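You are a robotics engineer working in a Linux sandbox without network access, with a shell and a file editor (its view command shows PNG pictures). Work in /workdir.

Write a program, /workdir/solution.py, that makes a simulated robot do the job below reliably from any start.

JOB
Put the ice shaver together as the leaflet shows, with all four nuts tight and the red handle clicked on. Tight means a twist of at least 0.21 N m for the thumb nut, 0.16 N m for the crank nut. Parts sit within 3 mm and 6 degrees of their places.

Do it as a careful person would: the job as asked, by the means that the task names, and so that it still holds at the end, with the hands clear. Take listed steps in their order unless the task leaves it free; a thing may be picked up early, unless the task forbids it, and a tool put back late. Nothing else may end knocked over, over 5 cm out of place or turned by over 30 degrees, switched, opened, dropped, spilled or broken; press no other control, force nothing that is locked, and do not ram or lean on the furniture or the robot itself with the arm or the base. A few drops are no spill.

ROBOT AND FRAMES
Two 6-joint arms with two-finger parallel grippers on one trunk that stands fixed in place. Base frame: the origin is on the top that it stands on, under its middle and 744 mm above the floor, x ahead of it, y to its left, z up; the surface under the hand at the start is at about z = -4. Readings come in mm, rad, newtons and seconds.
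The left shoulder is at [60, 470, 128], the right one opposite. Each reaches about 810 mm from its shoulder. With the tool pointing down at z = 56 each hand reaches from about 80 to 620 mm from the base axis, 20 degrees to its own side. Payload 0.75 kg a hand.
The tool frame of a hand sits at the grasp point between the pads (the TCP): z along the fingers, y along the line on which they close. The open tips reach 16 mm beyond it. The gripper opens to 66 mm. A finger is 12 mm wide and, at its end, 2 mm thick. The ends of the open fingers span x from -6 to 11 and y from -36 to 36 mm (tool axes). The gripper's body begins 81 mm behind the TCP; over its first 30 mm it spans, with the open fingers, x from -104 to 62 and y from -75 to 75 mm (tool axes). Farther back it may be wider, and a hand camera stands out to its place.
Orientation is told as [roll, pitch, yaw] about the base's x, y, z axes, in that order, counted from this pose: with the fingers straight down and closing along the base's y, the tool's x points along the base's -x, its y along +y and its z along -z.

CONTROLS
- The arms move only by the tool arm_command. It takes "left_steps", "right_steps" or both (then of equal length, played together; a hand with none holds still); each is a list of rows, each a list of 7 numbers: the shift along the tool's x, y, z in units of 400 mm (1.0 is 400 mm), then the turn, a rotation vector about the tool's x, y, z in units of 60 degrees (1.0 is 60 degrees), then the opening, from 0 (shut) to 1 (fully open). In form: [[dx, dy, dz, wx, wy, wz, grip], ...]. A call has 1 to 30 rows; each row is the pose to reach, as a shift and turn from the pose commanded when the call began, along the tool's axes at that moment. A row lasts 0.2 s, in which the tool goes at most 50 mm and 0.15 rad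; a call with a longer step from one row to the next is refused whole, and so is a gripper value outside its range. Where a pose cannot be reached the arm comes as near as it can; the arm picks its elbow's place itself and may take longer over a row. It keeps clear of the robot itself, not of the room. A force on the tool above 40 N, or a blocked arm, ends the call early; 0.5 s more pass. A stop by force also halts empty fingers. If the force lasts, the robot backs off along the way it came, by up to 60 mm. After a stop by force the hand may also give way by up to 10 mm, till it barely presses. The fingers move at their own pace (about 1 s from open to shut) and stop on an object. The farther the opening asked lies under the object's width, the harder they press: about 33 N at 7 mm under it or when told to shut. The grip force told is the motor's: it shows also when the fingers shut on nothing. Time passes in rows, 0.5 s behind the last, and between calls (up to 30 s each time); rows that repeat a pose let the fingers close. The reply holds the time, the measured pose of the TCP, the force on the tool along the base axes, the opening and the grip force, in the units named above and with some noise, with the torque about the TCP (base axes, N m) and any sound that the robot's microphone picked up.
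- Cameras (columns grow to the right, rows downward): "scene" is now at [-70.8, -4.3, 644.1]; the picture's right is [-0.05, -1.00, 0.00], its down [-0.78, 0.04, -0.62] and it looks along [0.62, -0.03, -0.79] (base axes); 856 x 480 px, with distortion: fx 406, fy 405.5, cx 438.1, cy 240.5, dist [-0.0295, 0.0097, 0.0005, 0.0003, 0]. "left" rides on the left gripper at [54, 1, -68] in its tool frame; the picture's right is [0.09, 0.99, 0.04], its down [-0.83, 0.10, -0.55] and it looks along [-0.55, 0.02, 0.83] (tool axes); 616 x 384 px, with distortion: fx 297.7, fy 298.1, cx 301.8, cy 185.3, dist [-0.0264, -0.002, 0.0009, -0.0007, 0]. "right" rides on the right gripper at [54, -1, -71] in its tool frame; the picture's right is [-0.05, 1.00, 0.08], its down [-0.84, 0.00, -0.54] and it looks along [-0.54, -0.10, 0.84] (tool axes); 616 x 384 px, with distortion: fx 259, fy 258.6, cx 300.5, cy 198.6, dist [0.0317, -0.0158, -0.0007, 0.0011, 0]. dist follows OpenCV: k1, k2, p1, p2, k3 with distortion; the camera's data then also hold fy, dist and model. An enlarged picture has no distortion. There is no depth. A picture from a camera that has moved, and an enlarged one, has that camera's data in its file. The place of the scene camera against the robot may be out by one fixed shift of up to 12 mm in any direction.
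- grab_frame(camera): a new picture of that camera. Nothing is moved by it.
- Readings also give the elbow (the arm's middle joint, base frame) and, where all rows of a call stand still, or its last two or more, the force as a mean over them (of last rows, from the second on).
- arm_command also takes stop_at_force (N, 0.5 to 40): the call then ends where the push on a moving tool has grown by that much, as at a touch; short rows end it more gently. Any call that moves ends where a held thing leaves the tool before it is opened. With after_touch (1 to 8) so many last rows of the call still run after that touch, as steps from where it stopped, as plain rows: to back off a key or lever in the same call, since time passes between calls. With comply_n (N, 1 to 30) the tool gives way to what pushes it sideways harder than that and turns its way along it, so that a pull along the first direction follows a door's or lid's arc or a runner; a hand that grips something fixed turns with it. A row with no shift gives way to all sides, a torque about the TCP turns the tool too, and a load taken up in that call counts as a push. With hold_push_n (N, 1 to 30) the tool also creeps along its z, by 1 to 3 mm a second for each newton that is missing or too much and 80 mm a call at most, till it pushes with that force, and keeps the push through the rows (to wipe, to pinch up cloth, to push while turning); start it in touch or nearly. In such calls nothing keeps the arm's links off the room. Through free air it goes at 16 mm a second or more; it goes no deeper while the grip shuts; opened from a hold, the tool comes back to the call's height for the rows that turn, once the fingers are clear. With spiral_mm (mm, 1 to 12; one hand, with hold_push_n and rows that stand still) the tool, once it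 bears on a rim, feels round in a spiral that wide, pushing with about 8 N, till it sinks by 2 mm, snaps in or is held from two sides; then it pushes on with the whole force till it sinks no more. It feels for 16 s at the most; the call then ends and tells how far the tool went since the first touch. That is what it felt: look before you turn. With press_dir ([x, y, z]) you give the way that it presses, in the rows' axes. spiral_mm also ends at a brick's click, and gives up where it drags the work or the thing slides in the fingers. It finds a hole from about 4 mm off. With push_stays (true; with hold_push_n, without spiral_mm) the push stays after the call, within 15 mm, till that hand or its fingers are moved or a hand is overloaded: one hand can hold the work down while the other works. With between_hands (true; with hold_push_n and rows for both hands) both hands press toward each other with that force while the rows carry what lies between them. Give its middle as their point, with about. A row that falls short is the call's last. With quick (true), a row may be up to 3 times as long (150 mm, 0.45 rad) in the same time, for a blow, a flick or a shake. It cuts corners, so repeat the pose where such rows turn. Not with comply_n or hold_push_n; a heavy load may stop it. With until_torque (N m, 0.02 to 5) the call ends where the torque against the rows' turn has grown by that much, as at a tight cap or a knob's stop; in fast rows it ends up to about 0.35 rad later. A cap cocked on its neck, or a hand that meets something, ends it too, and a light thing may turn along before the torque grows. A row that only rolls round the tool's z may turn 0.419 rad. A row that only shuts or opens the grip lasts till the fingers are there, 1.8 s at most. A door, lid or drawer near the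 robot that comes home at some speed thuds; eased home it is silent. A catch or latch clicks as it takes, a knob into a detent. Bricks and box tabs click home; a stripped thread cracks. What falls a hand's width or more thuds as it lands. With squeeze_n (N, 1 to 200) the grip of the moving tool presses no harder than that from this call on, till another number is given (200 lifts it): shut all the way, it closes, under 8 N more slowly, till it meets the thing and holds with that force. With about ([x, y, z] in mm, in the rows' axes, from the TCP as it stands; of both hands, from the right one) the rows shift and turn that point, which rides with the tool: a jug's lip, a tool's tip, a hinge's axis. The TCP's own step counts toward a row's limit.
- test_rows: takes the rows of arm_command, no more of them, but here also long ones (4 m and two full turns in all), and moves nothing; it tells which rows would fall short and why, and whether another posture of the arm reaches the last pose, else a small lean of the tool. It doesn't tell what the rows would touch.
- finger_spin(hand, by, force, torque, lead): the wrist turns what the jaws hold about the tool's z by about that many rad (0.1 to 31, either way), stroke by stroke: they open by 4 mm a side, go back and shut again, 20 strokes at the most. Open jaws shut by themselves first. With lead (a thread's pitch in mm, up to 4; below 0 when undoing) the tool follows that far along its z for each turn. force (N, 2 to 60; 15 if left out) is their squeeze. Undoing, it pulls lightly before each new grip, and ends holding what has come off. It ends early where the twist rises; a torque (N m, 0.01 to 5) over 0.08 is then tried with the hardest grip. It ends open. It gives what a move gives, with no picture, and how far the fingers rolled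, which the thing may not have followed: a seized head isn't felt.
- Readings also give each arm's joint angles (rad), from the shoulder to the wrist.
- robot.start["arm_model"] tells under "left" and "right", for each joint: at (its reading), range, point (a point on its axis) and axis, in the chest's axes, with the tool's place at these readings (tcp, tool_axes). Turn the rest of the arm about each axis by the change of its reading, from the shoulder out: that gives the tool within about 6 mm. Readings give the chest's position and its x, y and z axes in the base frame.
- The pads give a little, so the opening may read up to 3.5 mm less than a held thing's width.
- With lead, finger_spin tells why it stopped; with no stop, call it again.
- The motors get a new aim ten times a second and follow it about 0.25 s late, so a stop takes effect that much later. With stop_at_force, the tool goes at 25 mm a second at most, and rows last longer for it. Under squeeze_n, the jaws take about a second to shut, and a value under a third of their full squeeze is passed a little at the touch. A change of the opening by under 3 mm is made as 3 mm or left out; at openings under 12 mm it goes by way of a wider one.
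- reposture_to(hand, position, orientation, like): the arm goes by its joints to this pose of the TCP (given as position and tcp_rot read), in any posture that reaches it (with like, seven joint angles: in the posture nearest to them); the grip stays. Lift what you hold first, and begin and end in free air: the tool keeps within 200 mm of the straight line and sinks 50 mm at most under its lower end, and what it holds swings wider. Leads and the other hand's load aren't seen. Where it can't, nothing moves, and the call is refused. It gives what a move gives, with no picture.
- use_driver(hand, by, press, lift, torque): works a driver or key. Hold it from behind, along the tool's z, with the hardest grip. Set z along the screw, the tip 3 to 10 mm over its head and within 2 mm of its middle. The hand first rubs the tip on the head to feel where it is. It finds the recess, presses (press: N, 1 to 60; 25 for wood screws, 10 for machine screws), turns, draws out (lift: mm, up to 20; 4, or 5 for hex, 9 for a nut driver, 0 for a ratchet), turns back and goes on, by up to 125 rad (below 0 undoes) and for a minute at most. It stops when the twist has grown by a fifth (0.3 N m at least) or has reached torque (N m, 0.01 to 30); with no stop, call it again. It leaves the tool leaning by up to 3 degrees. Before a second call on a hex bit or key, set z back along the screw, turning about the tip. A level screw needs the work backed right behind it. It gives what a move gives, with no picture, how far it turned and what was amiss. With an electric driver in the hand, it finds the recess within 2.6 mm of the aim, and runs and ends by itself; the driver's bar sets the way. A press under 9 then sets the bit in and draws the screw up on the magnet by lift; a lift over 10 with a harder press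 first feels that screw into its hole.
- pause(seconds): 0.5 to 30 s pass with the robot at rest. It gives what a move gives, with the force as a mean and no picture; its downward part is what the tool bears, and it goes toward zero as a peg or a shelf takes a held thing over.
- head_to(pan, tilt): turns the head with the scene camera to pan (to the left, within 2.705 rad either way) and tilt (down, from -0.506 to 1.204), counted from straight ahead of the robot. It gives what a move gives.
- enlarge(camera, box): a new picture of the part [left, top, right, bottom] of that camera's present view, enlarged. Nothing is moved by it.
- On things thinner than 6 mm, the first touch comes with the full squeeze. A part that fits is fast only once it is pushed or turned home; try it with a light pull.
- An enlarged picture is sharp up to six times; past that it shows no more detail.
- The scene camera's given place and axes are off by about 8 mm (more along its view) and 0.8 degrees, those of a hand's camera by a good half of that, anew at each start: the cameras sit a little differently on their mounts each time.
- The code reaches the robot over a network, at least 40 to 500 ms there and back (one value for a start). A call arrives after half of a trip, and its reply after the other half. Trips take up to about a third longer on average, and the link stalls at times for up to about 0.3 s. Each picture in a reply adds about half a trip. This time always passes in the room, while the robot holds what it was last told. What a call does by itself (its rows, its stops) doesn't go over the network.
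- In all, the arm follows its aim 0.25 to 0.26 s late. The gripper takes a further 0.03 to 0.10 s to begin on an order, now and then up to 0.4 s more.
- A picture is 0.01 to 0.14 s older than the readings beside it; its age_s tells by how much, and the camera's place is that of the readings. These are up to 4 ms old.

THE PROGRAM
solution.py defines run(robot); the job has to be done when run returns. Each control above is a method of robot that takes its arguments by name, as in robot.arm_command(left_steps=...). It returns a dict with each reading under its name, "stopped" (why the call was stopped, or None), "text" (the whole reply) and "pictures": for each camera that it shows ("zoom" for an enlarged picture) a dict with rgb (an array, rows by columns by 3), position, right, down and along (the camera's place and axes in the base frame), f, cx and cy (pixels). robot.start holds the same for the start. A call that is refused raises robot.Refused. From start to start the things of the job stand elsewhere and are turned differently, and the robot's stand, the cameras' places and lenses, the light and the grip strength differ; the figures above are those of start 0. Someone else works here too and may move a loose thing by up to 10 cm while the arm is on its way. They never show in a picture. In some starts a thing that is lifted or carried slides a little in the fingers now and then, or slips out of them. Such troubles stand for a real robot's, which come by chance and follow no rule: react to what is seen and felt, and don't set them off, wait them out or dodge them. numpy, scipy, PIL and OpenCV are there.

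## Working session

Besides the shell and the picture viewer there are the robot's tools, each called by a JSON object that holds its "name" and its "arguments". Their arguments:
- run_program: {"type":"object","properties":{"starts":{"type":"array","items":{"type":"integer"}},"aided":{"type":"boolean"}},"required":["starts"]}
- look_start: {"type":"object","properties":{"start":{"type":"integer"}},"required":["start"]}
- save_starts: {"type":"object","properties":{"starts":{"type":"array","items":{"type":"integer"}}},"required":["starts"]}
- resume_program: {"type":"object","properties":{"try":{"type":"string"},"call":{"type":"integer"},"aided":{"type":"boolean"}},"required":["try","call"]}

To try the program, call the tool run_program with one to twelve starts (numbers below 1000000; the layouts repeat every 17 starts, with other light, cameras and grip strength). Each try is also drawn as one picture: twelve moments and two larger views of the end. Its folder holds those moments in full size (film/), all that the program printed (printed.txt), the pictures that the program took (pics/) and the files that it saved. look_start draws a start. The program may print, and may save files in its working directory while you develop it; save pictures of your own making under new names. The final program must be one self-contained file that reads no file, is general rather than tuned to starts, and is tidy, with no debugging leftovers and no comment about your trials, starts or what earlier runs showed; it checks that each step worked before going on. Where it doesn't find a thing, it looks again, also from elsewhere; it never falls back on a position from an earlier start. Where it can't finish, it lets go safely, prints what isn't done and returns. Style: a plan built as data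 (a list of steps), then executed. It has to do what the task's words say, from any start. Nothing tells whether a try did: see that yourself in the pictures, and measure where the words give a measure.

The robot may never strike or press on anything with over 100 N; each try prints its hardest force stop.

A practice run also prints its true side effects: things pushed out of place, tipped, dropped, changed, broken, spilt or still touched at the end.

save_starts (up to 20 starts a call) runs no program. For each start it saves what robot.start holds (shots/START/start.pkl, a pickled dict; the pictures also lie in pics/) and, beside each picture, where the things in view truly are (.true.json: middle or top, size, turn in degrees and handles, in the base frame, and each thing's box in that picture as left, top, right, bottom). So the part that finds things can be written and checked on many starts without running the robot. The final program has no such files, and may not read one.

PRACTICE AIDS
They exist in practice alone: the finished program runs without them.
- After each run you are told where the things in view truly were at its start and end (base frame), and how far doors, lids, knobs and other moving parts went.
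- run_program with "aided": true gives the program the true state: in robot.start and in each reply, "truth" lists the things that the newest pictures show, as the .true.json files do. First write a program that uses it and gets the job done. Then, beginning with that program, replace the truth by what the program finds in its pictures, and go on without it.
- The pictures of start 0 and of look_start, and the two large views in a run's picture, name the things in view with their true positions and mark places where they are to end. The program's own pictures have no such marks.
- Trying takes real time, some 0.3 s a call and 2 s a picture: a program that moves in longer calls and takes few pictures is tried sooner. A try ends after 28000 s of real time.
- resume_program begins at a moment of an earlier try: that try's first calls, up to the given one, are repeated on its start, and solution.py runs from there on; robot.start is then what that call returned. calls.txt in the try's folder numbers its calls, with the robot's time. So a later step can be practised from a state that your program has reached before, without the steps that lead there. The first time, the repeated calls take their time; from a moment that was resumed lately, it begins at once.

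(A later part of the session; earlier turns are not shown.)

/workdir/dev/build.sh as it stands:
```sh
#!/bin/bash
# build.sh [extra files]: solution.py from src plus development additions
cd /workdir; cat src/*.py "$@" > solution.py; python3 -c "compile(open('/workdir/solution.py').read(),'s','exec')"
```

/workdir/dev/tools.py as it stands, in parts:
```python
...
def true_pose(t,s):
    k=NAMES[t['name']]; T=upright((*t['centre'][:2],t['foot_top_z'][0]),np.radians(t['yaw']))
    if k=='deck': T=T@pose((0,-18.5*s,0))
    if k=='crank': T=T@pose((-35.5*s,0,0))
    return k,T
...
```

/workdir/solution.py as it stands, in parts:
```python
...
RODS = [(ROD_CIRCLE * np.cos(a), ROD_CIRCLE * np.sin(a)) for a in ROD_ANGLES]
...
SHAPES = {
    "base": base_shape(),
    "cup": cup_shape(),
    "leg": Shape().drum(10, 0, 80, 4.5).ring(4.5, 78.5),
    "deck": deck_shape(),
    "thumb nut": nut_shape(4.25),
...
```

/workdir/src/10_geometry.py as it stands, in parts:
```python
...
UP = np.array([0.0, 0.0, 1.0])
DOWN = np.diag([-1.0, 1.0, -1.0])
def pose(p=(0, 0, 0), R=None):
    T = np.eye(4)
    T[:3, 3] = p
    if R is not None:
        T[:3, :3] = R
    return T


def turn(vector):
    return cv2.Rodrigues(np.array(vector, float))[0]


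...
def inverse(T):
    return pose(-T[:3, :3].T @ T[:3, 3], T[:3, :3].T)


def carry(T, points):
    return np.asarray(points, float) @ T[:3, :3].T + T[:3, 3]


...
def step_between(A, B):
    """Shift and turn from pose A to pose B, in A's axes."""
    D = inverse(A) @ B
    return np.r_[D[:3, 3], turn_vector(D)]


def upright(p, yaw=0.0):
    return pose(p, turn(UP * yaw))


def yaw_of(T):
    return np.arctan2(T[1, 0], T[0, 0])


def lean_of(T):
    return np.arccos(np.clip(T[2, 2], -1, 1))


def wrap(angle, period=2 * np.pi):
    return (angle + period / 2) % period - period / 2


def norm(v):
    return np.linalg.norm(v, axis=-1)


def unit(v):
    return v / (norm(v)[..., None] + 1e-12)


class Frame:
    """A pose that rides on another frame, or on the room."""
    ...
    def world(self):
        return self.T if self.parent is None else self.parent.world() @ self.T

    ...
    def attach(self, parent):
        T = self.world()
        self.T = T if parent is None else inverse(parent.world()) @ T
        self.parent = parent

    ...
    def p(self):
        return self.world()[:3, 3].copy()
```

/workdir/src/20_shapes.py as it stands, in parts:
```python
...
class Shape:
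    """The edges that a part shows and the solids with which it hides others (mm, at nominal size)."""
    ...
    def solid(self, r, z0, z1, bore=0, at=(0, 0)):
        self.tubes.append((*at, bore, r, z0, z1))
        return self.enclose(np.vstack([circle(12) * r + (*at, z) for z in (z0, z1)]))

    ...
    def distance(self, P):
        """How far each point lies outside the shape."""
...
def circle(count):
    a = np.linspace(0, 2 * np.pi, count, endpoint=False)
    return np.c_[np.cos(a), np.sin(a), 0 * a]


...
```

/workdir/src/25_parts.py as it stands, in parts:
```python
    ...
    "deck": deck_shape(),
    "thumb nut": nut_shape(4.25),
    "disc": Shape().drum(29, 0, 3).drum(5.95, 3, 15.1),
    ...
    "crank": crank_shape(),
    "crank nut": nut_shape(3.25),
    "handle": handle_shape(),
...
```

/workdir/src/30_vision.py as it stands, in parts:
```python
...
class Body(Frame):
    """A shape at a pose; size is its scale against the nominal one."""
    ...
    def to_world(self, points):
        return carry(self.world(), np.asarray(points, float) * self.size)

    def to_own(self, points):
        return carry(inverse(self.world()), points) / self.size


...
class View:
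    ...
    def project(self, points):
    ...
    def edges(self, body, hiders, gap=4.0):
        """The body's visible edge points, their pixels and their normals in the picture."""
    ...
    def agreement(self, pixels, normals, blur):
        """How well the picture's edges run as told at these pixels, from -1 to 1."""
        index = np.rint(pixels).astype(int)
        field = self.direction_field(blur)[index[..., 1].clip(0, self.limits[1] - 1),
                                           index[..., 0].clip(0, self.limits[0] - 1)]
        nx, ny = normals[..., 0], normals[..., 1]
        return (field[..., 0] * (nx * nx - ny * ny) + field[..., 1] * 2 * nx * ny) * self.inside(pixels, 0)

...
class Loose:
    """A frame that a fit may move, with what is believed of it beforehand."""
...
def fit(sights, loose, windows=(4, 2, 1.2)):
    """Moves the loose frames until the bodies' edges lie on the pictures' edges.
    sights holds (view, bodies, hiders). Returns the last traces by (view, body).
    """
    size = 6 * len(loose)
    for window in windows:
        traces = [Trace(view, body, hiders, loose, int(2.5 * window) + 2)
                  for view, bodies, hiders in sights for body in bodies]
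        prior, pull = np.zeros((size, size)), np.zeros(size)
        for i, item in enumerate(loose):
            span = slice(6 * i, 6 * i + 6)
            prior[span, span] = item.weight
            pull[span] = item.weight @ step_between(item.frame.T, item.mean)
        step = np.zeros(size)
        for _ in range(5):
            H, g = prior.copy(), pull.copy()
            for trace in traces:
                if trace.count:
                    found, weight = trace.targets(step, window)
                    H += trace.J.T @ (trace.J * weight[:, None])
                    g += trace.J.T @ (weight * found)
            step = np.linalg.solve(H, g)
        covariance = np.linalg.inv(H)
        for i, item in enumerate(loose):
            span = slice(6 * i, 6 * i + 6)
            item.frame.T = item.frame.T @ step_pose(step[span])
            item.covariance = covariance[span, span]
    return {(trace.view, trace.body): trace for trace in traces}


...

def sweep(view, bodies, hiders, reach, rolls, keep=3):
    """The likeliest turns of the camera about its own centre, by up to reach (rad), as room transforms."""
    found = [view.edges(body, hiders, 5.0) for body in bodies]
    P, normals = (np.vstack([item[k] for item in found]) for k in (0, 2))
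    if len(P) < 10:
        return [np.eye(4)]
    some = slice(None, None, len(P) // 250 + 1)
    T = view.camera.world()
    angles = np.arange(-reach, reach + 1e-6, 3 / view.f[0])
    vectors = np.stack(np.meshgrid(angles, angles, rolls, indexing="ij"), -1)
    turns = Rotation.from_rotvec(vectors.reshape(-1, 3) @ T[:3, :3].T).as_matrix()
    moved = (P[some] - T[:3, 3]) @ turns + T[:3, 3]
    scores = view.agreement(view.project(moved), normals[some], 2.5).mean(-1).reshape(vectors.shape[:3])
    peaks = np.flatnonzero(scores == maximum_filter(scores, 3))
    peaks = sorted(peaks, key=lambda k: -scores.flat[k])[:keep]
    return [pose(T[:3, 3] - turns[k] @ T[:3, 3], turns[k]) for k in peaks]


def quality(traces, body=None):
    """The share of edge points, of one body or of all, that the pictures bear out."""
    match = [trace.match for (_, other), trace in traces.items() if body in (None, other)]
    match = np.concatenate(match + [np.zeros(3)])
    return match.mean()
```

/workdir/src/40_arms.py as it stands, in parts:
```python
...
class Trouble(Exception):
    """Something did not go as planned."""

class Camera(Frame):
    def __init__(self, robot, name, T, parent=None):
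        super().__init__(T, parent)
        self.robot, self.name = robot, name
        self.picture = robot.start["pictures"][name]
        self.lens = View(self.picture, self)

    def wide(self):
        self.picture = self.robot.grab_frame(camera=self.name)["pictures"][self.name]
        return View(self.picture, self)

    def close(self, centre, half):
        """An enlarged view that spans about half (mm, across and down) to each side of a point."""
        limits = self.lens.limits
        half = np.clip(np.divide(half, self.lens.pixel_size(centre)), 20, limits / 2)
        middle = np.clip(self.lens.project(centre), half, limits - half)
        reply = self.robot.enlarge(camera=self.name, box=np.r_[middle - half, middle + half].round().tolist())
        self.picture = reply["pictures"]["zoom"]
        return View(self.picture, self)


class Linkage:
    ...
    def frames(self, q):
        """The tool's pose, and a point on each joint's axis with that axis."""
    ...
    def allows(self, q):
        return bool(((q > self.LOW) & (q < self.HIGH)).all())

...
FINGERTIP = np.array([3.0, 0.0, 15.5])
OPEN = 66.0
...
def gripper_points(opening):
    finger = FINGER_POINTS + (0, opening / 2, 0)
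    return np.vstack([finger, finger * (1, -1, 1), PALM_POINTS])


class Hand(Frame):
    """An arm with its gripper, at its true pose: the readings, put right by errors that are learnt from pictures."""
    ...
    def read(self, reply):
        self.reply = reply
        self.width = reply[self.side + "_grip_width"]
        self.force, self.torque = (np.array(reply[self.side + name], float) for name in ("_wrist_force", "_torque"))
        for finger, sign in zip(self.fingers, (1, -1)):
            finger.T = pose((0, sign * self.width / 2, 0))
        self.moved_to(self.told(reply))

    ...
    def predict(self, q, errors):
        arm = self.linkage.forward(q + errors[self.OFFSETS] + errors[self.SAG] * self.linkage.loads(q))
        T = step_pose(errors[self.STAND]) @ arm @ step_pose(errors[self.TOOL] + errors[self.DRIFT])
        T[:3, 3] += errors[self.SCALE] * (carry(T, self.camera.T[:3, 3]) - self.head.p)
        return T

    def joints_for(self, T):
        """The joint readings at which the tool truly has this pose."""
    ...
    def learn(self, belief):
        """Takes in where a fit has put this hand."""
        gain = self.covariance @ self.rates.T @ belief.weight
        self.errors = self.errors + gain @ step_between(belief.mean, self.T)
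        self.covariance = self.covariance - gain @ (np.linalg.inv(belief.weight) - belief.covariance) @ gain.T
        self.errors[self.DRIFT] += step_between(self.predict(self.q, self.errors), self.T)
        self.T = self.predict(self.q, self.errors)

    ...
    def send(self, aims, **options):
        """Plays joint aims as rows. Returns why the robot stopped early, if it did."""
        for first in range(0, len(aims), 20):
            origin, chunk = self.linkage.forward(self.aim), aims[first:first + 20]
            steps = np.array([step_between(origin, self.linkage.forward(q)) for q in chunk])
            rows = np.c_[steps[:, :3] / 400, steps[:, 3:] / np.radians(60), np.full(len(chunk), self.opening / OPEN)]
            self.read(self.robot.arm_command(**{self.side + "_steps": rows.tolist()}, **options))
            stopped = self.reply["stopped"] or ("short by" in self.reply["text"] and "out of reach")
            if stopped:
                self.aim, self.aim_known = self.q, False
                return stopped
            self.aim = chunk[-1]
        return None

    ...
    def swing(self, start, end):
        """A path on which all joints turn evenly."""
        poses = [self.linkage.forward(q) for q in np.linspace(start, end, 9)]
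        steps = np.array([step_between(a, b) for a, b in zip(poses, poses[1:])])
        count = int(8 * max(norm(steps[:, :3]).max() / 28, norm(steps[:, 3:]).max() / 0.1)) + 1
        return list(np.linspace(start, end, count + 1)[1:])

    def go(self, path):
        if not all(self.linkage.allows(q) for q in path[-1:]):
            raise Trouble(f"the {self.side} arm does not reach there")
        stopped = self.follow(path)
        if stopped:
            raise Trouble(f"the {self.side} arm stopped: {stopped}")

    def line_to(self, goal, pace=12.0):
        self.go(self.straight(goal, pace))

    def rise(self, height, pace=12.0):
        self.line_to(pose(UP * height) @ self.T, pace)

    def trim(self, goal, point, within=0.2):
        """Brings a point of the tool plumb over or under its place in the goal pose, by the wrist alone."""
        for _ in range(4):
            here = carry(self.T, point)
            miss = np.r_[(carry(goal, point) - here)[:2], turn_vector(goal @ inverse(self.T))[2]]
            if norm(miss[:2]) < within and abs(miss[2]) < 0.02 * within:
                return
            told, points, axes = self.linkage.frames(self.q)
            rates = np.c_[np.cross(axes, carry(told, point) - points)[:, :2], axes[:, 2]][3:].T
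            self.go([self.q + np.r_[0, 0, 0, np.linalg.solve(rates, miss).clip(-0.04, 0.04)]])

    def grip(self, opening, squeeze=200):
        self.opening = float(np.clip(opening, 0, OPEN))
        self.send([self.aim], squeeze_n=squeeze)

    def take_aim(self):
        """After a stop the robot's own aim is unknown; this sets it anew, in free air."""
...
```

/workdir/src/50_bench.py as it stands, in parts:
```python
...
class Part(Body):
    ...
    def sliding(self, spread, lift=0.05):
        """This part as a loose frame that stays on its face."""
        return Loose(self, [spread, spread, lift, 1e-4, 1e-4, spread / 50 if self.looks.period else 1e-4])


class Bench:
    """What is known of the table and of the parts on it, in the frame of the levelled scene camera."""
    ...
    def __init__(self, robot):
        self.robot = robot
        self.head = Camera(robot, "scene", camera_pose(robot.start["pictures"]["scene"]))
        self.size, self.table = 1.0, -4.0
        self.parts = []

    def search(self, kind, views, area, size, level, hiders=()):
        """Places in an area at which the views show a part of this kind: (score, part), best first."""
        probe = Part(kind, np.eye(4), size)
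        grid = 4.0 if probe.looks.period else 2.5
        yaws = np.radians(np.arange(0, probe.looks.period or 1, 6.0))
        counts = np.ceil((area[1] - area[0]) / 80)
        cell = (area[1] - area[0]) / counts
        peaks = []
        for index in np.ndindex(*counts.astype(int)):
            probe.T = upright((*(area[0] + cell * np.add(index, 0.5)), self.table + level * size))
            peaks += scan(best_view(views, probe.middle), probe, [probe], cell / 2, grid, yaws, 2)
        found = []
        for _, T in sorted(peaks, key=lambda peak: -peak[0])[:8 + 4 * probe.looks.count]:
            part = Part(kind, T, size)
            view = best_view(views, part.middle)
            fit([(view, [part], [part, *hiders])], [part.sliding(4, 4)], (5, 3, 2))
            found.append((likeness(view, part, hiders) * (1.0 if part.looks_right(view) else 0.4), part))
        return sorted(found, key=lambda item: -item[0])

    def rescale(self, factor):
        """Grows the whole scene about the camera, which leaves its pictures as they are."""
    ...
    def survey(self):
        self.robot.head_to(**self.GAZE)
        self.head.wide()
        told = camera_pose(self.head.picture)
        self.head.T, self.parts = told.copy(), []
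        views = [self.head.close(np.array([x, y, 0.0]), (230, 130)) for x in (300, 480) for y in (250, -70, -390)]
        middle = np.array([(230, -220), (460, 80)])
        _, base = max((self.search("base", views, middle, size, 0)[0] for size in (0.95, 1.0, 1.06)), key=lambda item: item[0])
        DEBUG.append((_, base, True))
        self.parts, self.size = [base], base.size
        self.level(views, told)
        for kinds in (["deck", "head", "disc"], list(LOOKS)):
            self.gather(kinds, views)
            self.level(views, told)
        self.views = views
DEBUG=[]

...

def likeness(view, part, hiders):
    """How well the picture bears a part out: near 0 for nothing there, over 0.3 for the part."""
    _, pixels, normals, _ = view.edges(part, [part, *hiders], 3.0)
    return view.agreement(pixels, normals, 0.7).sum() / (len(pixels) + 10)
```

```bash
cd /workdir; export OMP_NUM_THREADS=1 OPENBLAS_NUM_THREADS=1; python3 - <<'E'
s=open('src/30_vision.py').read()
a=s.index('def sweep('); b=s.index('def quality(')
s=s[:a]+'''def likeliest(sights, T, ranges, keep=1):
    """Tries every shift and turn in the six ranges, about the pose T and along its axes, on the bodies in sight.

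    Returns the best of them as transforms of the room.
    """
    steps = np.stack(np.meshgrid(*ranges, indexing="ij"), -1)
    flat = steps.reshape(-1, 6)
    turns = Rotation.from_rotvec(flat[:, 3:] @ T[:3, :3].T).as_matrix()
    shifts = T[:3, 3] - turns @ T[:3, 3] + flat[:, :3] @ T[:3, :3].T
    scores = -0.03 * norm(flat / (np.abs(flat).max(0) + 1e-9))
    for view, bodies, hiders in sights:
        found = [view.edges(body, hiders, 5.0) for body in bodies]
        P, normals = (np.vstack([item[k] for item in found]) for k in (0, 2))
        some = slice(None, None, len(P) * len(flat) // 3000000 + 1)
        moved = P[some] @ turns.transpose(0, 2, 1) + shifts[:, None]
        scores += view.agreement(view.project(moved), normals[some], 2.0).sum(1) / (len(P[some]) + 20)
    scores = scores.reshape(steps.shape[:-1])
    peaks = sorted(np.flatnonzero(scores == maximum_filter(scores, 3)), key=lambda k: -scores.flat[k])
    return [pose(shifts[k], turns[k]) for k in peaks[:keep]]


def span(reach, step):
    return np.arange(-(reach // step), reach // step + 1) * step


def likeness(views, body, hiders):
    """How well the pictures bear a body out: near 0 where nothing is, about 0.6 where it is."""
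    total, count = 0.0, 10
    for view in views:
        _, pixels, normals, _ = view.edges(body, [body, *hiders], 3.0)
        total, count = total + view.agreement(pixels, normals, 0.7).sum(), count + len(pixels)
    return total / count


'''+s[b:].rstrip()+'\n\n\n'
s=s.replace("span = slice","own = slice").replace("prior[span, span]","prior[own, own]").replace("pull[span]","pull[own]").replace("step[span]","step[own]").replace("covariance[span, span]","covariance[own, own]")
open('src/30_vision.py','w').write(s)
s=open('src/50_bench.py').read()
s=s[:s.index('def likeness')].replace('likeness(view, part','likeness([view], part').replace('["deck", "head", "disc"]','["deck", "head", "disc", "chamber"]').replace("        self.views = views\n","")
open('src/50_bench.py','w').write(s)
E
(python3 dev/sv.py 6 7 8 9 10 11 > /tmp/a.txt 2>&1 &)
cat > src/60_handling.py <<'E'
# ---------------------------------------------------------------- handling

Hold = namedtuple("Hold", "width tip offset tilt")
HOLDS = {
    "cup": Hold(1, 37, 29.4, 30),
    "leg": Hold(20, 60, 0, 20),
    "deck": Hold(4.3, 11, 31.85, 40),
    "thumb nut": Hold(28, 3.5, 0, 20),
    "disc": Hold(12, 5, 0, 20),
    "chamber": Hold(58, 46, 0, 30),
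    "pusher": Hold(14, 68, 0, 20),
    "head": Hold(58, 9.5, 0, 30),
    "bush": Hold(30, 15, 0, 30),
    "crank": Hold(24, 6, 0, 30),
    "crank nut": Hold(28, 3.5, 0, 30),
    "handle": Hold(27, 24, 0, 30),
}

Grasp = namedtuple("Grasp", "hand tilt side pick_yaw put_yaw")


def tool_pose(tip, yaw, tilt):
    """The tool with its fingertips at tip, facing along yaw and pointing outward by tilt."""
    R = turn(UP * yaw) @ turn((0, -tilt, 0)) @ DOWN
    return pose(tip - R @ FINGERTIP, R)


def holding_pose(part, at, yaw, tilt, side):
    hold = HOLDS[part.kind]
    tip = np.array([3 * np.sin(tilt), side * hold.offset * part.size, hold.tip * part.size + 4 * np.sin(tilt)])
    return tool_pose(carry(upright(at, yaw), tip), yaw, tilt)


def raised(T, height):
    return pose(UP * height) @ T


def opening_for(part, margin):
    return min(HOLDS[part.kind].width * part.size + 2 * margin, OPEN)


class Fitter:
    """Moves parts about the bench with both hands."""

    SEEN = 0.33

    def __init__(self, robot):
        self.robot = robot
        self.bench = Bench(robot)
        self.right, self.left = self.hands = [Hand(robot, side, self.bench.head) for side in ("right", "left")]
        self.post = Body(Shape().solid(45, -20, 40).solid(22, 0, 600), pose((-30, 0, 0)))
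        self.watcher = None

    def other(self, hand):
        return self.left if hand is self.right else self.right

    def everything(self):
        return self.bench.parts + self.left.bodies + self.right.bodies

    def sights(self, views, bodies=None):
        bodies = self.bench.parts if bodies is None else bodies
        lenses = {hand.camera: hand.bodies[2:] for hand in self.hands}
        return [(view, bodies, [body for body in self.everything() if body not in lenses.get(view.camera, ())])
                for view in views]

    def seen(self, views, part):
        return max(likeness([view], part, hiders) for view, _, hiders in self.sights(views))

    # room to move

    def clearance(self, hand, points, T, ignore=None):
        """How near points of the tool come to anything else when the tool is at T."""
        P = carry(T, points)
        least = 60.0
        for body in self.bench.parts + self.other(hand).bodies + [self.post]:
            if body is not ignore and body.parent is not hand:
                near = P[norm(P - body.middle) < body.shape.ball[1] * body.size + least]
                if len(near):
                    least = min(least, body.size * body.shape.distance(body.to_own(near)).min())
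        return least

    def within_reach(self, hand, T):
        """The pose, drawn toward the shoulder as far as the arm needs to reach it."""
        inward = unit((hand.linkage.shoulder - T[:3, 3]) * (1, 1, 0))
        for back in range(0, 200, 5):
            nearer = pose(inward * back) @ T
            if hand.joints_for(nearer)[2] > 0.33:
                break
        return nearer

    def travel(self, hand, goal):
        """Takes the hand up, across and down to a pose, no higher than is needed to pass everything."""
        points = gripper_points(max(hand.width, hand.opening))
        if hand.held:
            points = np.vstack([points, carry(hand.held.T, hand.held.shape.points() * hand.held.size)])
        routes = []
        for height in max(hand.p[2], goal[2, 3]) + np.arange(0, 260, 20):
            up, over = (self.within_reach(hand, raised(T, height - T[2, 3])) for T in (hand.T, goal))
            ends = hand.joints_for(up), hand.joints_for(over)
            across = hand.swing(*ends)
            poses = [hand.predict(q, hand.errors) for q in np.linspace(*ends, 2 * len(across))]
            room = min(self.clearance(hand, points, T) for T in poses)
            routes.append((room, up, across))
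            if room > 18 or height > 340:
                break
        room, up, across = max(routes, key=lambda route: route[0])
        if room < 5:
            raise Trouble(f"the {hand.side} hand has no free way")
        if norm(up[:3, 3] - hand.p) > 3:
            hand.line_to(up, 25)
        hand.take_aim()
        hand.go(across)
        if norm(goal[:3, 3] - hand.p) > 6:
            hand.line_to(goal, 20)

    def park(self, hand):
        goal = pose(hand.linkage.shoulder + (180, 0, 130), DOWN)
        if self.watcher is hand:
            self.watcher = None
        if norm(goal[:3, 3] - hand.p) > 30:
            self.travel(hand, goal)

    def watch(self, hand):
        """Puts an idle hand where its camera sees the shaver from the side."""
        if self.watcher is not hand:
            base = self.bench.base.p
            way = unit((base - hand.linkage.shoulder) * (1, 1, 0))
            self.travel(hand, tool_pose(base - 270 * way + UP * 185, np.arctan2(way[1], way[0]), 0.75))
            hand.grip(OPEN)
            self.localise(hand)
            self.watcher = hand

    # seeing

    def find_camera(self, hand):
        """Finds where the hand's camera truly sits, from how it sees the fingers."""
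        sights = []
        for opening in (12, 38, OPEN):
            hand.grip(opening)
            sights.append((hand.view(), [Body(finger.shape, finger.T, parent=hand) for finger in hand.fingers], []))
        tries = []
        for move in likeliest(sights, hand.T, [span(9, 1.0), span(9, 1.0), span(9, 1.5), 0, 0, 0], 3):
            hand.camera.T = inverse(move @ hand.T) @ hand.T @ hand.mount
            traces = fit(sights, [Loose(hand.camera, [5] * 3 + [0.008] * 3, hand.mount)], (5, 3, 2, 1.5))
            tries.append((quality(traces), hand.camera.T))
        hand.camera.T = max(tries, key=lambda item: item[0])[1]
        note("camera", hand.side, [round(t[0], 2) for t in tries], step_between(hand.mount, hand.camera.T))

    def localise(self, hand):
        """Finds the hand's true pose from the parts that its camera sees. Tells whether that worked."""
        sights = self.sights([hand.view()])
        belief, tries = hand.belief(), []
        doubt = 3.2 * np.sqrt(np.diag(np.linalg.inv(belief.weight))[3:].max()) + 0.025
        ranges = [0, 0, 0, span(doubt, 0.011), span(doubt, 0.011), span(doubt / 2, 0.03)]
        for move in likeliest(sights, hand.camera.world(), ranges, 3 if doubt > 0.07 else 1):
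            hand.T = inverse(move) @ belief.mean
            traces = fit(sights, [belief], (7, 5, 3, 2, 1.2))
            tries.append((quality(traces), hand.T, belief.covariance))
        score, hand.T, belief.covariance = max(tries, key=lambda item: item[0])
        note("localise", hand.side, round(doubt, 3), round(score, 2), step_between(belief.mean, hand.T) * DEG)
        if score < 0.42:
            hand.T = belief.mean
            return False
        hand.learn(belief)
        return True

    def calibrate(self, hand):
        """Learns the arm's errors by looking at the parts from several poses."""
        shoulder = hand.linkage.shoulder
        near = np.mean([part.p for part in self.bench.parts if abs(part.p[1] - shoulder[1]) < 350], 0)
        base, outward = self.bench.base.p, -np.sign(shoulder[1])
        looks = 0
        for target, back, height, yaw, tilt in ((near, 60, 200, 0.0, 0), (near, 30, 160, 1.1, 0), (near, 130, 160, 0.2, 0.2),
                                                (base, 170, 200, 0.9, 0.35), (base, 150, 170, 0.3, 0.1)):
            yaw *= outward
            goal = tool_pose(carry(upright(target, yaw), (-back, 0, height)), yaw, tilt)
            self.travel(hand, self.within_reach(hand, goal))
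            looks += self.localise(hand)
        self.park(hand)
        if looks < 3:
            raise Trouble(f"the {hand.side} camera does not show the parts")

    def pictures(self, hand, focus):
        views = [hand.view(), self.bench.head.close(focus, (140, 80))]
        if self.watcher and norm((focus - self.bench.base.p)[:2]) < 110:
            views.append(self.watcher.view(focus - UP * 20, (140, 90)))
        return views

    def adjust(self, views, loose, windows=(5, 3, 2, 1.2)):
        """Fits the hands that took the views together with other loose frames."""
        hands = [hand for hand in self.hands if any(view.camera is hand.camera for view in views)]
        beliefs = [hand.belief() for hand in hands]
        traces = fit(self.sights(views), beliefs + loose, windows)
        shown(views, traces, beliefs + loose)
        for hand, belief in zip(hands, beliefs):
            hand.learn(belief)

    def look_at(self, hand, part):
        """Measures a standing part against the hand that is about to take it."""
        views = self.pictures(hand, part.middle)
        self.adjust(views, [part.sliding(1.5, 0.6)])
        score = self.seen(views[:1], part)
        note("seen", part.kind, round(score, 2))
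        if score < self.SEEN:
            raise Lost(f"the {part.kind} is not where it was")

    def look_in_hand(self, hand, search=False):
        """Measures how the held part lies in the fingers, and the shaver against it."""
        part = hand.held
        views = self.pictures(hand, part.p)
        pinch = Frame(pose(FINGERTIP), hand)
        part.attach(pinch)
        if search:
            rock = span(0.1, 0.025) if HOLDS[part.kind].offset else 0
            ranges = [span(3, 1.5), 0, np.arange(-1.5, 8, 1.5), rock, span(0.3, 0.025), 0]
            move, = likeliest(self.sights(views, [part]), pinch.world(), ranges)
            pinch.T = inverse(hand.T) @ move @ pinch.world()
            note("search", step_between(pose(FINGERTIP), pinch.T) * DEG)
        spread = np.array([1.5, 0.7, 1.5, 0.03, 0.04, 0.03 if part.looks.period else 0.003]) * (1.0 if search else 0.4)
        self.adjust(views, [Loose(pinch, spread), self.bench.base.sliding(0.3)])
        part.attach(hand)
        score = self.seen(views, part)
        note("held", part.kind, round(score, 2))
        if score < self.SEEN:
            raise Lost(f"the {part.kind} is not in the hand")

    # choosing a grasp

    def stance(self, hand, part, T, rise, margin):
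        """How awkward it is to come down by rise to the tool pose T; infinite where it cannot be done."""
        low, high = hand.joints_for(T), hand.joints_for(raised(T, rise))
        if not (hand.linkage.allows(low) and hand.linkage.allows(high)) or high[2] < 0.42 or abs(low[5]) > 2.7:
            return np.inf
        points = gripper_points(opening_for(part, margin))
        room = min(self.clearance(hand, points, raised(T, height), part) for height in (0, rise / 2, rise))
        if room < 1.5:
            return np.inf
        return 12 / room + 8 * max(0.8 - high[2], 0) + 0.3 * abs(low[5]) + abs(low[3])

    def choose(self, hand, part, goal, rise):
        """The least awkward grasp with which this hand can take a part and put it at goal, or None."""
        hold, period = HOLDS[part.kind], np.radians(part.looks.period)
        yaws = np.radians(np.arange(-180, 180, 15))
        turned = yaw_of(part.world()) - yaw_of(goal) if period else 0.0
        options = []
        for tilt in np.radians(np.arange(0, hold.tilt + 1, 10)):
            for side in (1, -1) if hold.offset else (1,):
                put = np.array([self.stance(hand, part, holding_pose(part, goal[:3, 3], yaw, tilt, side), rise, 4)
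                                for yaw in yaws])
                if np.isfinite(put).any():
                    pick = np.array([self.stance(hand, part, holding_pose(part, part.p, yaw + turned, tilt, side), 50, 6)
                                     for yaw in yaws])
                    cost = 0.7 * pick[:, None] + put + 3 * tilt
                    if period:
                        cost[np.abs(wrap(yaws[:, None] - yaws, period)) > 0.01] = np.inf
                    i, j = np.unravel_index(cost.argmin(), cost.shape)
                    options.append((cost[i, j], Grasp(hand, tilt, side, yaws[i] + turned, yaws[j])))
        cost, grasp = min(options, key=lambda option: option[0], default=(np.inf, None))
        note("choose", hand.side, part.kind, round(cost, 1), grasp and np.degrees([grasp.tilt, grasp.pick_yaw, grasp.put_yaw]))
        return grasp if np.isfinite(cost) else None

    # taking and putting

    def pick(self, part, grasp):
        hand, hold = grasp.hand, HOLDS[part.kind]

        def goal(height):
            return raised(holding_pose(part, part.p, grasp.pick_yaw, grasp.tilt, grasp.side), height)

        hand.grip(opening_for(part, 6))
        self.travel(hand, goal(55))
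        self.look_at(hand, part)
        hand.line_to(goal(21))
        self.look_at(hand, part)
        hand.trim(goal(0), FINGERTIP, 0.4)
        short = hand.sink(carry(hand.T, FINGERTIP)[2] - carry(goal(0), FINGERTIP)[2])
        note("at grasp", round(short, 1), step_between(goal(0), hand.T) * DEG)
        if short > 2.5:
            hand.rise(45)
            raise Trouble(f"the fingers met something beside the {part.kind}")
        hand.grip(0)
        note("gripped", hand.width, hold.width * part.size, hand.reply[hand.side + "_grip_force"])
        if not -4.5 < hand.width - hold.width * part.size < 2:
            hand.grip(opening_for(part, 6))
            hand.rise(45)
            raise Lost(f"the fingers missed the {part.kind}")
        part.attach(hand)
        part.T[1, 3] = -grasp.side * hold.offset * part.size
        hand.held = part
        hand.rise(35)
        self.look_in_hand(hand, search=True)

    def carrying_pose(self, hand, goal, yaw):
        """The tool pose, facing about along yaw, at which the held part is upright at goal."""
        part = hand.held
        T = goal @ inverse(part.T)
        twist = wrap(yaw - np.arctan2(-T[0, 1], T[1, 1]))
        if part.looks.period:
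            twist -= wrap(twist, np.radians(part.looks.period))
        return goal @ upright((0, 0, 0), twist) @ inverse(part.T)

    def release(self, hand, parent=None):
        part, hand.held = hand.held, None
        part.attach(parent)
        hand.ease()
        hand.grip(opening_for(part, 4))
        top = max(part.to_world(part.shape.corners)[:, 2])
        hand.line_to(self.within_reach(hand, raised(hand.T, top + 25 - carry(hand.T, FINGERTIP)[2])))

    def set_down(self, grasp, goal):
        """Stands the held part on the table."""
        hand = grasp.hand
        part = hand.held
        self.travel(hand, raised(self.carrying_pose(hand, goal, grasp.put_yaw), 42))
        self.look_in_hand(hand, search=True)
        hand.line_to(raised(self.carrying_pose(hand, goal, grasp.put_yaw), 8))
        short = hand.sink(part.p[2] - goal[2, 3] + 2.5, 4)
        note("set down", round(short, 1), part.p - goal[:3, 3], lean_of(part.world()) * 57.3)
        self.release(hand)
        part.T = upright((*part.p[:2], goal[2, 3]), yaw_of(part.T))
        self.look_at(hand, part)

    def bring(self, grasp, seat, stops):
        """Brings the held part down over its seat, lining it up before each narrow place (mm over the seat)."""
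        hand = grasp.hand
        part = hand.held

        def goal(height):
            return raised(self.carrying_pose(hand, seat.world(), grasp.put_yaw), height)

        first = stops[0] * part.size
        self.travel(hand, goal(first + 28))
        self.look_in_hand(hand, search=True)
        for stop in stops:
            hand.line_to(goal(stop * part.size + 3.5), 7)
            for _ in range(3):
                hand.trim(goal(0), part.T[:3, 3])
                self.look_in_hand(hand)
                miss = carry(inverse(seat.world()), part.p)
                note("over the seat", miss, lean_of(part.world()) * 57.3)
                if norm(miss[:2]) < 0.5:
                    break
            hand.trim(goal(0), part.T[:3, 3])
            short = hand.sink(part.p[2] - seat.p[2] - max(stop - 6, 0) * part.size, 2.5)
            note("entered", round(short, 1), carry(inverse(seat.world()), part.p), hand.force)


E
python3 - <<'E'
s=open('/workdir/src/40_arms.py').read()
s=s.replace('''class Camera(Frame):''','''class Lost(Trouble):
    """A part is not where it was believed to be."""


class Camera(Frame):''')
s=s.replace('''    def trim(self''','''    def sink(self, depth, pace=6.0):
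        """Goes straight down, and tells by how much the fingertips fell short."""
        goal = pose(-UP * depth) @ self.T
        self.line_to(goal, pace)
        return (carry(self.T, FINGERTIP) - carry(goal, FINGERTIP))[2]

    def ease(self):
        """Stops pressing on whatever the hand touches."""
        self.send([self.q + 0.2 * np.clip(self.aim - self.q, -0.01, 0.01)])

    def trim(self''')
open('/workdir/src/40_arms.py','w').write(s)
s=open('/workdir/src/50_bench.py').read()
s=s.replace("self.parts, self.size = [base], base.size","self.base, self.parts, self.size = base, [base], base.size").replace("        self.parts = []\n","        self.base, self.parts = None, []\n")
open('/workdir/src/50_bench.py','w').write(s)
E
cat > exp/harness.py <<'E'
import pickle, time, os, traceback
np.set_printoptions(precision=2, suppress=True, linewidth=220)
DEG = np.array([1, 1, 1, 57.3, 57.3, 57.3])
CALLS = [0]
def note(*a): print(f'[{CALLS[0]}]', *[round(float(x), 2) if isinstance(x, float) else x for x in a], flush=True)
def shown(views, traces, loose):
    ims = []
    for v in views:
        im = v.rgb.clip(0, 255).astype(np.uint8); k = 600 / im.shape[0]; im = cv2.resize(im, None, fx=k, fy=k)
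        for (w, b), t in traces.items():
            if w is v:
                for u, m in zip(t.u, t.match):
                    cv2.circle(im, tuple(np.rint(((u + .5) * k - .5) * 8).astype(int).tolist()), 7, (0, 255, 0) if m > .3 else (255, 0, 255), -1, cv2.LINE_AA, 3)
        ims.append(im)
    cv2.imwrite(f'o{CALLS[0]:04d}.jpg', np.hstack(ims)[..., ::-1])
    note('  fit', ' '.join(f"{getattr(l.frame, 'side', getattr(l.frame, 'kind', 'pinch'))}{(step_between(l.mean, l.frame.T) * DEG).round(1)}".replace('  ', ' ') for l in loose))
class Proxy:
    def __init__(s, robot): s.robot = robot; s.start = robot.start; s.Refused = robot.Refused; s.truth = None
    def __getattr__(s, name):
        def call(**k):
            CALLS[0] += 1
            r = getattr(s.robot, name)(**k)
            if r.get('truth'): s.truth = r['truth']
            extra = {key: v for key, v in r.items() if key not in s.start and key != 'truth'}
            text = r.get('text', '')
            if r.get('stopped') or extra or any(w in text.lower() for w in ('sound', 'click', 'thud', 'heard', 'short by')):
                note('!!', name, r.get('stopped'), extra, [l for l in text.split('\n') if not l.startswith(('left_', 'right_', 'chest', 'head', 't:'))])
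            return r
        return call
def keep(job, name):
    class P(pickle.Pickler):
        def persistent_id(s, o):
            if isinstance(o, Proxy): return ('robot', '')
            if isinstance(o, type) and globals().get(o.__name__) is o: return ('class', o.__name__)
            if isinstance(o, Shape):
                for k, v in SHAPES.items():
                    if v is o: return ('shape', k)
            if isinstance(o, Looks): return ('looks', [k for k, v in LOOKS.items() if v is o][0])
    P(open(f'state{CALLS[0]}.pkl', 'wb')).dump(job); note('=== STATE', name, 't', job.right.reply['t'], 'cpu', round(time.process_time()))
def restore(robot, path):
    class U(pickle.Unpickler):
        def persistent_load(s, p): return {'robot': lambda: robot, 'class': lambda: globals()[p[1]], 'shape': lambda: SHAPES[p[1]], 'looks': lambda: LOOKS[p[1]]}[p[0]]()
    CALLS[0] = int(path.split('state')[-1][:-4])
    return U(open(path, 'rb')).load()
def truth(robot, *names):
    note('truth', [(t['name'], t['centre'], t['yaw'], t['tilt'], t['foot_top_z']) for t in robot.truth or [] if any(n in t['name'] for n in names)])
E
cat > exp/e1.py <<'E'
def begin(robot):
    F = Fitter(robot); B = F.bench
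    for h in F.hands:
        F.park(h); F.find_camera(h)
    B.survey(); note('size', B.size, len(B.parts))
    for h in F.hands: F.calibrate(h)
    w = np.array([1 / h.covariance[-1, -1] for h in F.hands]); e = np.array([h.errors[-1] for h in F.hands]); note('scale', e * 100, 100 * w ** -.5)
    k = 1 / (1 + w @ e / w.sum()); B.rescale(k)
    for h in F.hands:
        h.errors[-1] = (1 + h.errors[-1]) * k - 1; h.T = h.predict(h.q, h.errors)
    note('size', B.size * 100, B.table)
    return F
def put(F, kind, at, stops, index=0):
    B = F.bench; part = sorted([p for p in B.parts if p.kind == kind and not p.fitted], key=lambda p: p.p[0])[0]
    seat = Frame(pose(np.array(at) * B.size), B.base); rise = stops[0] * B.size + 30
    g = F.choose(F.right, part, seat.world(), rise) or F.choose(F.left, part, seat.world(), rise)
    if not g:
        spot = upright((125, 0, B.table), yaw_of(part.T)); F.park(F.right); F.watcher = None
        g = F.choose(F.left, part, spot, 50); F.pick(part, g); F.set_down(g, spot); F.park(F.left)
        g = F.choose(F.right, part, seat.world(), rise)
    if F.watcher is g.hand: F.watcher = None
    if abs(part.p[1]) < 180 or not F.watcher: F.park(F.other(g.hand))
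    F.pick(part, g); h = g.hand
    if abs(part.p[1]) < 180: F.travel(h, raised(F.carrying_pose(h, seat.world(), g.put_yaw), rise - 2))
    F.watch(F.other(h))
    F.bring(g, seat, stops)
    return h, part, seat
def finish(F, h, part, seat, push=4):
    short = h.sink(part.p[2] - seat.p[2] + push, 5); note('seated', short, carry(inverse(seat.world()), part.p), h.force)
    F.release(h, F.bench.base); part.fitted = True
    part.T = pose(seat.T[:3, 3], turn(UP * yaw_of(part.T)))
    views = F.pictures(h, part.middle); F.adjust(views, [Loose(part, [1, 1, 2, .02, .02, .02]), F.bench.base.sliding(.5)])
    note('RESULT', part.kind, F.seen(views, part), carry(inverse(seat.world()), part.p), lean_of(part.T) * 57.3); truth(F.robot, part.kind, 'base')
    keep(F, part.kind)
E
cat > exp/r.py <<'E'
def run(robot):
    robot = Proxy(robot); F = begin(robot); keep(F, 'begun')
    finish(F, *put(F, 'cup', (0, 0, 15), (5,)))
    finish(F, *put(F, 'leg', (*RODS[0], 15), (102,)))
E
dev/build.sh exp/harness.py exp/e1.py exp/r.py; sleep 100; cat /tmp/a.txt
```

```text
(no output)
```

{"name": "run_program", "arguments": {"starts": [16], "aided": true}}

```text
start 16: the program crashed; ended at 115 s after 72 calls; force stops 0; side effects: the hand isn't clear of shaver cup; picture: runs/009_start16/film.png
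truly, at the start (base frame, mm): shaver base middle [384.0, -79.0, 55.0], turned -104.0 degrees; steel ice cup middle [309.0, 69.0, 31.0], turned -121.0 degrees; shaver leg middle [470.0, 309.0, 45.0], turned -155.0 degrees; shaver leg middle [424.0, 298.0, 45.0], turned -117.0 degrees; shaver leg middle [368.0, 272.0, 45.0], turned -110.0 degrees; shaver deck middle [436.0, 174.0, 18.0], turned 93.0 degrees; grating disc middle [457.0, -280.0, 13.0], turned -127.0 degrees; ice chamber middle [461.0, -383.0, 36.0], turned -100.0 degrees; spiked pusher middle [461.0, -450.0, 64.0], turned 128.0 degrees; chamber head middle [385.0, -363.0, 16.0], turned -113.0 degrees; brass bush middle [392.0, -276.0, 16.0], turned -91.0 degrees; crank arm middle [327.0, -303.0, 26.0], turned -89.0 degrees; thumb nut middle [281.0, 274.0, 12.0], turned -50.0 degrees; thumb nut middle [284.0, 215.0, 12.0], turned 155.0 degrees; thumb nut middle [333.0, -381.0, 12.0], turned 33.0 degrees; crank nut middle [308.0, 140.0, 12.0], turned 139.0 degrees
truly, at the end (base frame, mm): shaver base middle [384.0, -79.0, 55.0], turned -104.0 degrees; steel ice cup middle [310.0, 66.0, 31.0], turned -125.0 degrees; shaver leg middle [470.0, 309.0, 45.0], turned -155.0 degrees; shaver leg middle [424.0, 298.0, 45.0], turned -117.0 degrees; shaver leg middle [368.0, 272.0, 45.0], turned -110.0 degrees; shaver deck middle [436.0, 174.0, 18.0], turned 93.0 degrees; grating disc middle [457.0, -280.0, 13.0], turned -127.0 degrees; ice chamber middle [461.0, -383.0, 36.0], turned -100.0 degrees; spiked pusher middle [461.0, -450.0, 64.0], turned 128.0 degrees; chamber head middle [385.0, -363.0, 16.0], turned -113.0 degrees; crank arm middle [327.0, -303.0, 26.0], turned -89.0 degrees; thumb nut middle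 [281.0, 274.0, 12.0], turned -50.0 degrees; thumb nut middle [284.0, 215.0, 12.0], turned 155.0 degrees; crank nut middle [308.0, 140.0, 12.0], turned 139.0 degrees; frame parts board middle [385.0, 177.0, 9.0], turned -86.0 degrees; napkin middle [321.0, 456.0, 16.0], its own corners [[323.0, 437.0, -3.0], [363.0, 364.0, 7.0], [340.0, 348.0, -3.0], [214.0, 540.0, -3.0]], 31% lying open
ight joints allow a turn about the tool's z of: [2.793, -3.142]"]
[63] !! grab_frame None {'taken': ''} ['taken']
[64] !! enlarge None {'5.15 times; it has an f, cx and cy of its own': ''} ['5.15 times; it has an f, cx and cy of its own']
[64]   fit right[ 0.1 -0.1 0.1 -0.1 0. -0.1] cup[ 0.4 -0. -0.1 0. -0.  0. ]
[64] seen cup 0.6
[65] !! arm_command None {"right joints allow a turn about the tool's z of": [2.793, -3.142]} ["right joints allow a turn about the tool's z of: [2.793, -3.142]"]
[66] !! arm_command None {"right joints allow a turn about the tool's z of": [2.793, -3.142]} ["right joints allow a turn about the tool's z of: [2.793, -3.142]"]
[67] !! arm_command None {"right joints allow a turn about the tool's z of": [2.793, -3.142]} ["right joints allow a turn about the tool's z of: [2.793, -3.142]"]
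[68] !! arm_command None {"right joints allow a turn about the tool's z of": [2.793, -3.142]} ["right joints allow a turn about the tool's z of: [2.793, -3.142]"]
[69] !! arm_command None {"right joints allow a turn about the tool's z of": [2.793, -3.142]} ["right joints allow a turn about the tool's z of: [2.793, -3.142]"]
[69] at grasp -5.0 [ 2.53 -3.96  4.36  1.22  1.52 -0.21]
[70] !! arm_command None {'left_mean force': [4.01, -1.2, 4.28], 'right_mean force': [-0.2, -0.78, 2.79], "right joints allow a turn about the tool's z of": [2.793, -3.142]} ["right joints allow a turn about the tool's z of: [2.793, -3.142]"]
[70] gripped 3.4 1.0 23.7
[71] !! arm_command None {'left_mean force': [4.13, -1.23, 4.49], 'right_mean force': [-0.95, -0.97, 2.41], "right joints allow a turn about the tool's z of": [2.793, -3.142]} ["right joints allow a turn about the tool's z of: [2.793, -3.142]"]
[72] !! arm_command None {"right joints allow a turn about the tool's z of": [2.793, -3.142]} ["right joints allow a turn about the tool's z of: [2.793, -3.142]"]
Traceback (most recent call last):
  File "solution.py", line 1404, in run
    finish(F, *put(F, 'cup', (0, 0, 15), (5,)))
               ~~~^^^^^^^^^^^^^^^^^^^^^^^^^^^^
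  File "solution.py", line 1390, in put
    F.pick(part, g); h = g.hand
    ~~~~~~^^^^^^^^^
  File "solution.py", line 1260, in pick
    raise Lost(f"the fingers missed the {part.kind}")
<run_path>.Lost: the fingers missed the cup
```

```bash
cd /workdir; cat /tmp/a.txt; grep -v '!!' runs/009_start16/printed.txt | head -50; tail -12 runs/009_start16/calls.txt | cut -c1-400; python3 - <<'E'
s=open('/workdir/exp/harness.py').read()
s=s.replace("for x in a], flush=True)","for x in a], file=open('notes.txt', 'a'))")
a=s.index("            extra = {"); b=s.index("            return r")
s=s[:a]+'''            text = r.get('text', '')
            if name not in ('grab_frame', 'enlarge'):
                lines = [l for l in text.split('\\n') if l and not l.startswith(('left_', 'right_', 'chest', 'head', 't:')) and 'joints allow' not in l]
                if r.get('stopped') or lines: note('!!', name, r.get('stopped'), lines)
'''+s[b:]
s+='''
_send = Hand.send
def send(s, aims, **o):
    q0, a0 = s.q, s.aim; r = _send(s, aims, **o)
    print(CALLS[0], s.side, len(aims), 'daim', ((aims[-1] - a0) * 1000).round(1), 'dq', ((s.q - q0) * 1000).round(1), 'lag', ((s.aim - s.q) * 1000).round(1), 'F', s.force, s.torque, s.width, 't', s.reply['t'], file=open('moves.txt', 'a'))
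    return r
Hand.send = send
'''
open('/workdir/exp/harness.py','w').write(s)
E
```

```text
6 t 29 n 17 s 0.962 0.968 true 0.974 rot [ 0.01 -0.11 -0.  ] err 0.9 pusher
    base 0.50/0.00 cup 0.60/0.56 leg 0.56/0.39 deck 0.69/0.50 thumb n 0.60/0.40 disc 0.61/0.40 chamber 0.59/0.35 pusher 0.60/0.18 head 0.71/0.44 bush 0.66/0.41 crank 0.65/0.12 crank n 0.60/0.24 handle 0.53/0.14
7 t 26 n 17 s 1.079 1.081 true 1.085 rot [ 0.01 -0.01  0.36] err 1.1 chamber
    base 0.50/0.00 cup 0.59/0.57 leg 0.67/0.37 deck 0.72/0.45 thumb n 0.63/0.39 disc 0.60/0.50 chamber 0.61/0.43 pusher 0.60/0.36 head 0.73/0.45 bush 0.71/0.42 crank 0.63/0.12 crank n 0.60/0.24 handle 0.58/0.22
8 t 26 n 17 s 0.966 0.975 true 0.974 rot [-0.01 -0.05 -0.14] err 1.3 chamber
    base 0.65/0.00 cup 0.64/0.53 leg 0.54/0.40 deck 0.73/0.60 thumb n 0.59/0.41 disc 0.62/0.34 chamber 0.61/0.41 pusher 0.63/0.37 head 0.73/0.42 bush 0.66/0.42 crank 0.62/0.26 crank n 0.62/0.24 handle 0.56/0.15
9 t 26 n 17 s 0.951 0.968 true 0.974 rot [-0.02 -0.06  0.3 ] err 0.9 pusher
    base 0.64/0.00 cup 0.59/0.54 leg 0.73/0.37 deck 0.72/0.59 thumb n 0.62/0.39 disc 0.63/0.44 chamber 0.62/0.43 pusher 0.60/0.27 head 0.72/0.44 bush 0.66/0.41 crank 0.62/0.33 crank n 0.56/0.25 handle 0.50/0.13
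10 t 26 n 17 s 0.925 0.950 true 0.949 rot [-0.02 -0.06  0.07] err 1.2 pusher
    base 0.61/0.00 cup 0.66/0.62 leg 0.68/0.24 deck 0.72/0.51 thumb n 0.64/0.35 disc 0.64/0.43 chamber 0.60/0.44 pusher 0.60/0.34 head 0.71/0.41 bush 0.66/0.43 crank 0.63/0.30 crank n 0.63/0.25 handle 0.56/0.27
11 t 27 n 17 s 1.046 1.051 true 1.051 rot [-0.01 -0.06 -0.07] err 1.5 pusher
    base 0.68/0.00 cup 0.63/0.54 leg 0.53/0.32 deck 0.72/0.23 thumb n 0.58/0.39 disc 0.63/0.42 chamber 0.65/0.42 pusher 0.61/0.35 head 0.75/0.39 bush 0.69/0.36 crank 0.59/0.26 crank n 0.63/0.23 handle 0.57/0.13
[7] camera right [np.float64(0.93), np.float64(0.35), np.float64(0.4)] [ 2.17  0.27 -1.58  0.    0.    0.  ]
[14] camera left [np.float64(0.94), np.float64(0.94), np.float64(0.48)] [-2.5   1.99  0.92  0.    0.01  0.01]
[22] size 0.99 17
[25] localise right 0.31 0.74 [-14.39   6.86   3.76  -0.75   2.46   2.25]
[28] localise right 0.08 0.69 [-2.23 -0.06 -1.88 -0.61 -0.55 -0.01]
[30] localise right 0.08 0.68 [-2.82 -1.01  3.73 -0.33  0.11  0.19]
[33] localise right 0.05 0.69 [ 3.26 -4.77  0.04 -0.24  0.23  0.05]
[36] localise right 0.05 0.68 [-2.12  0.11  0.69  0.14  0.23  0.03]
[41] localise left 0.28 0.77 [-11.04  -3.58   6.28   0.28  -1.37  -2.6 ]
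[44] localise left 0.08 0.71 [-1.15 -0.6  -0.74  0.16 -0.05 -0.05]
[46] localise left 0.06 0.74 [-1.43  1.68  1.53  0.21  0.07  0.15]
[49] localise left 0.06 0.65 [ 2.19  1.04  2.47 -0.51  0.25  0.05]
[52] localise left 0.04 0.71 [-0.23  1.52  0.03  0.14 -0.06  0.06]
[55] scale [-1.1  -1.46] [0.51 0.41]
[55] size 100.04 -12.61
[55] === STATE begun t 68.5 cpu 32
[55] choose right cup 2.5 [20. 60. 45.]
[61]   fit right[-0. -0.8 0.5 0.1 0.3 -0.1] cup[ 0.3 -0.  0.1 0. -0.  0. ]
[61] seen cup 0.66
[64]   fit right[ 0.1 -0.1 0.1 -0.1 0. -0.1] cup[ 0.4 -0. -0.1 0. -0.  0. ]
[64] seen cup 0.6
[69] at grasp -5.0 [ 2.53 -3.96  4.36  1.22  1.52 -0.21]
[70] gripped 3.4 1.0 23.7
Traceback (most recent call last):
  File "solution.py", line 1404, in run
    finish(F, *put(F, 'cup', (0, 0, 15), (5,)))
               ~~~^^^^^^^^^^^^^^^^^^^^^^^^^^^^
  File "solution.py", line 1390, in put
    F.pick(part, g); h = g.hand
    ~~~~~~^^^^^^^^^
  File "solution.py", line 1260, in pick
    raise Lost(f"the fingers missed the {part.kind}")
<run_path>.Lost: the fingers missed the cup
61 106.2 s enlarge
62 107.7 s arm_command
63 107.7 s grab_frame
64 107.8 s enlarge
65 108.8 s arm_command
66 109.5 s arm_command
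67 110.3 s arm_command
68 111.1 s arm_command
69 112.0 s arm_command
70 113.0 s arm_command
71 113.9 s arm_command
72 115.4 s arm_command
```

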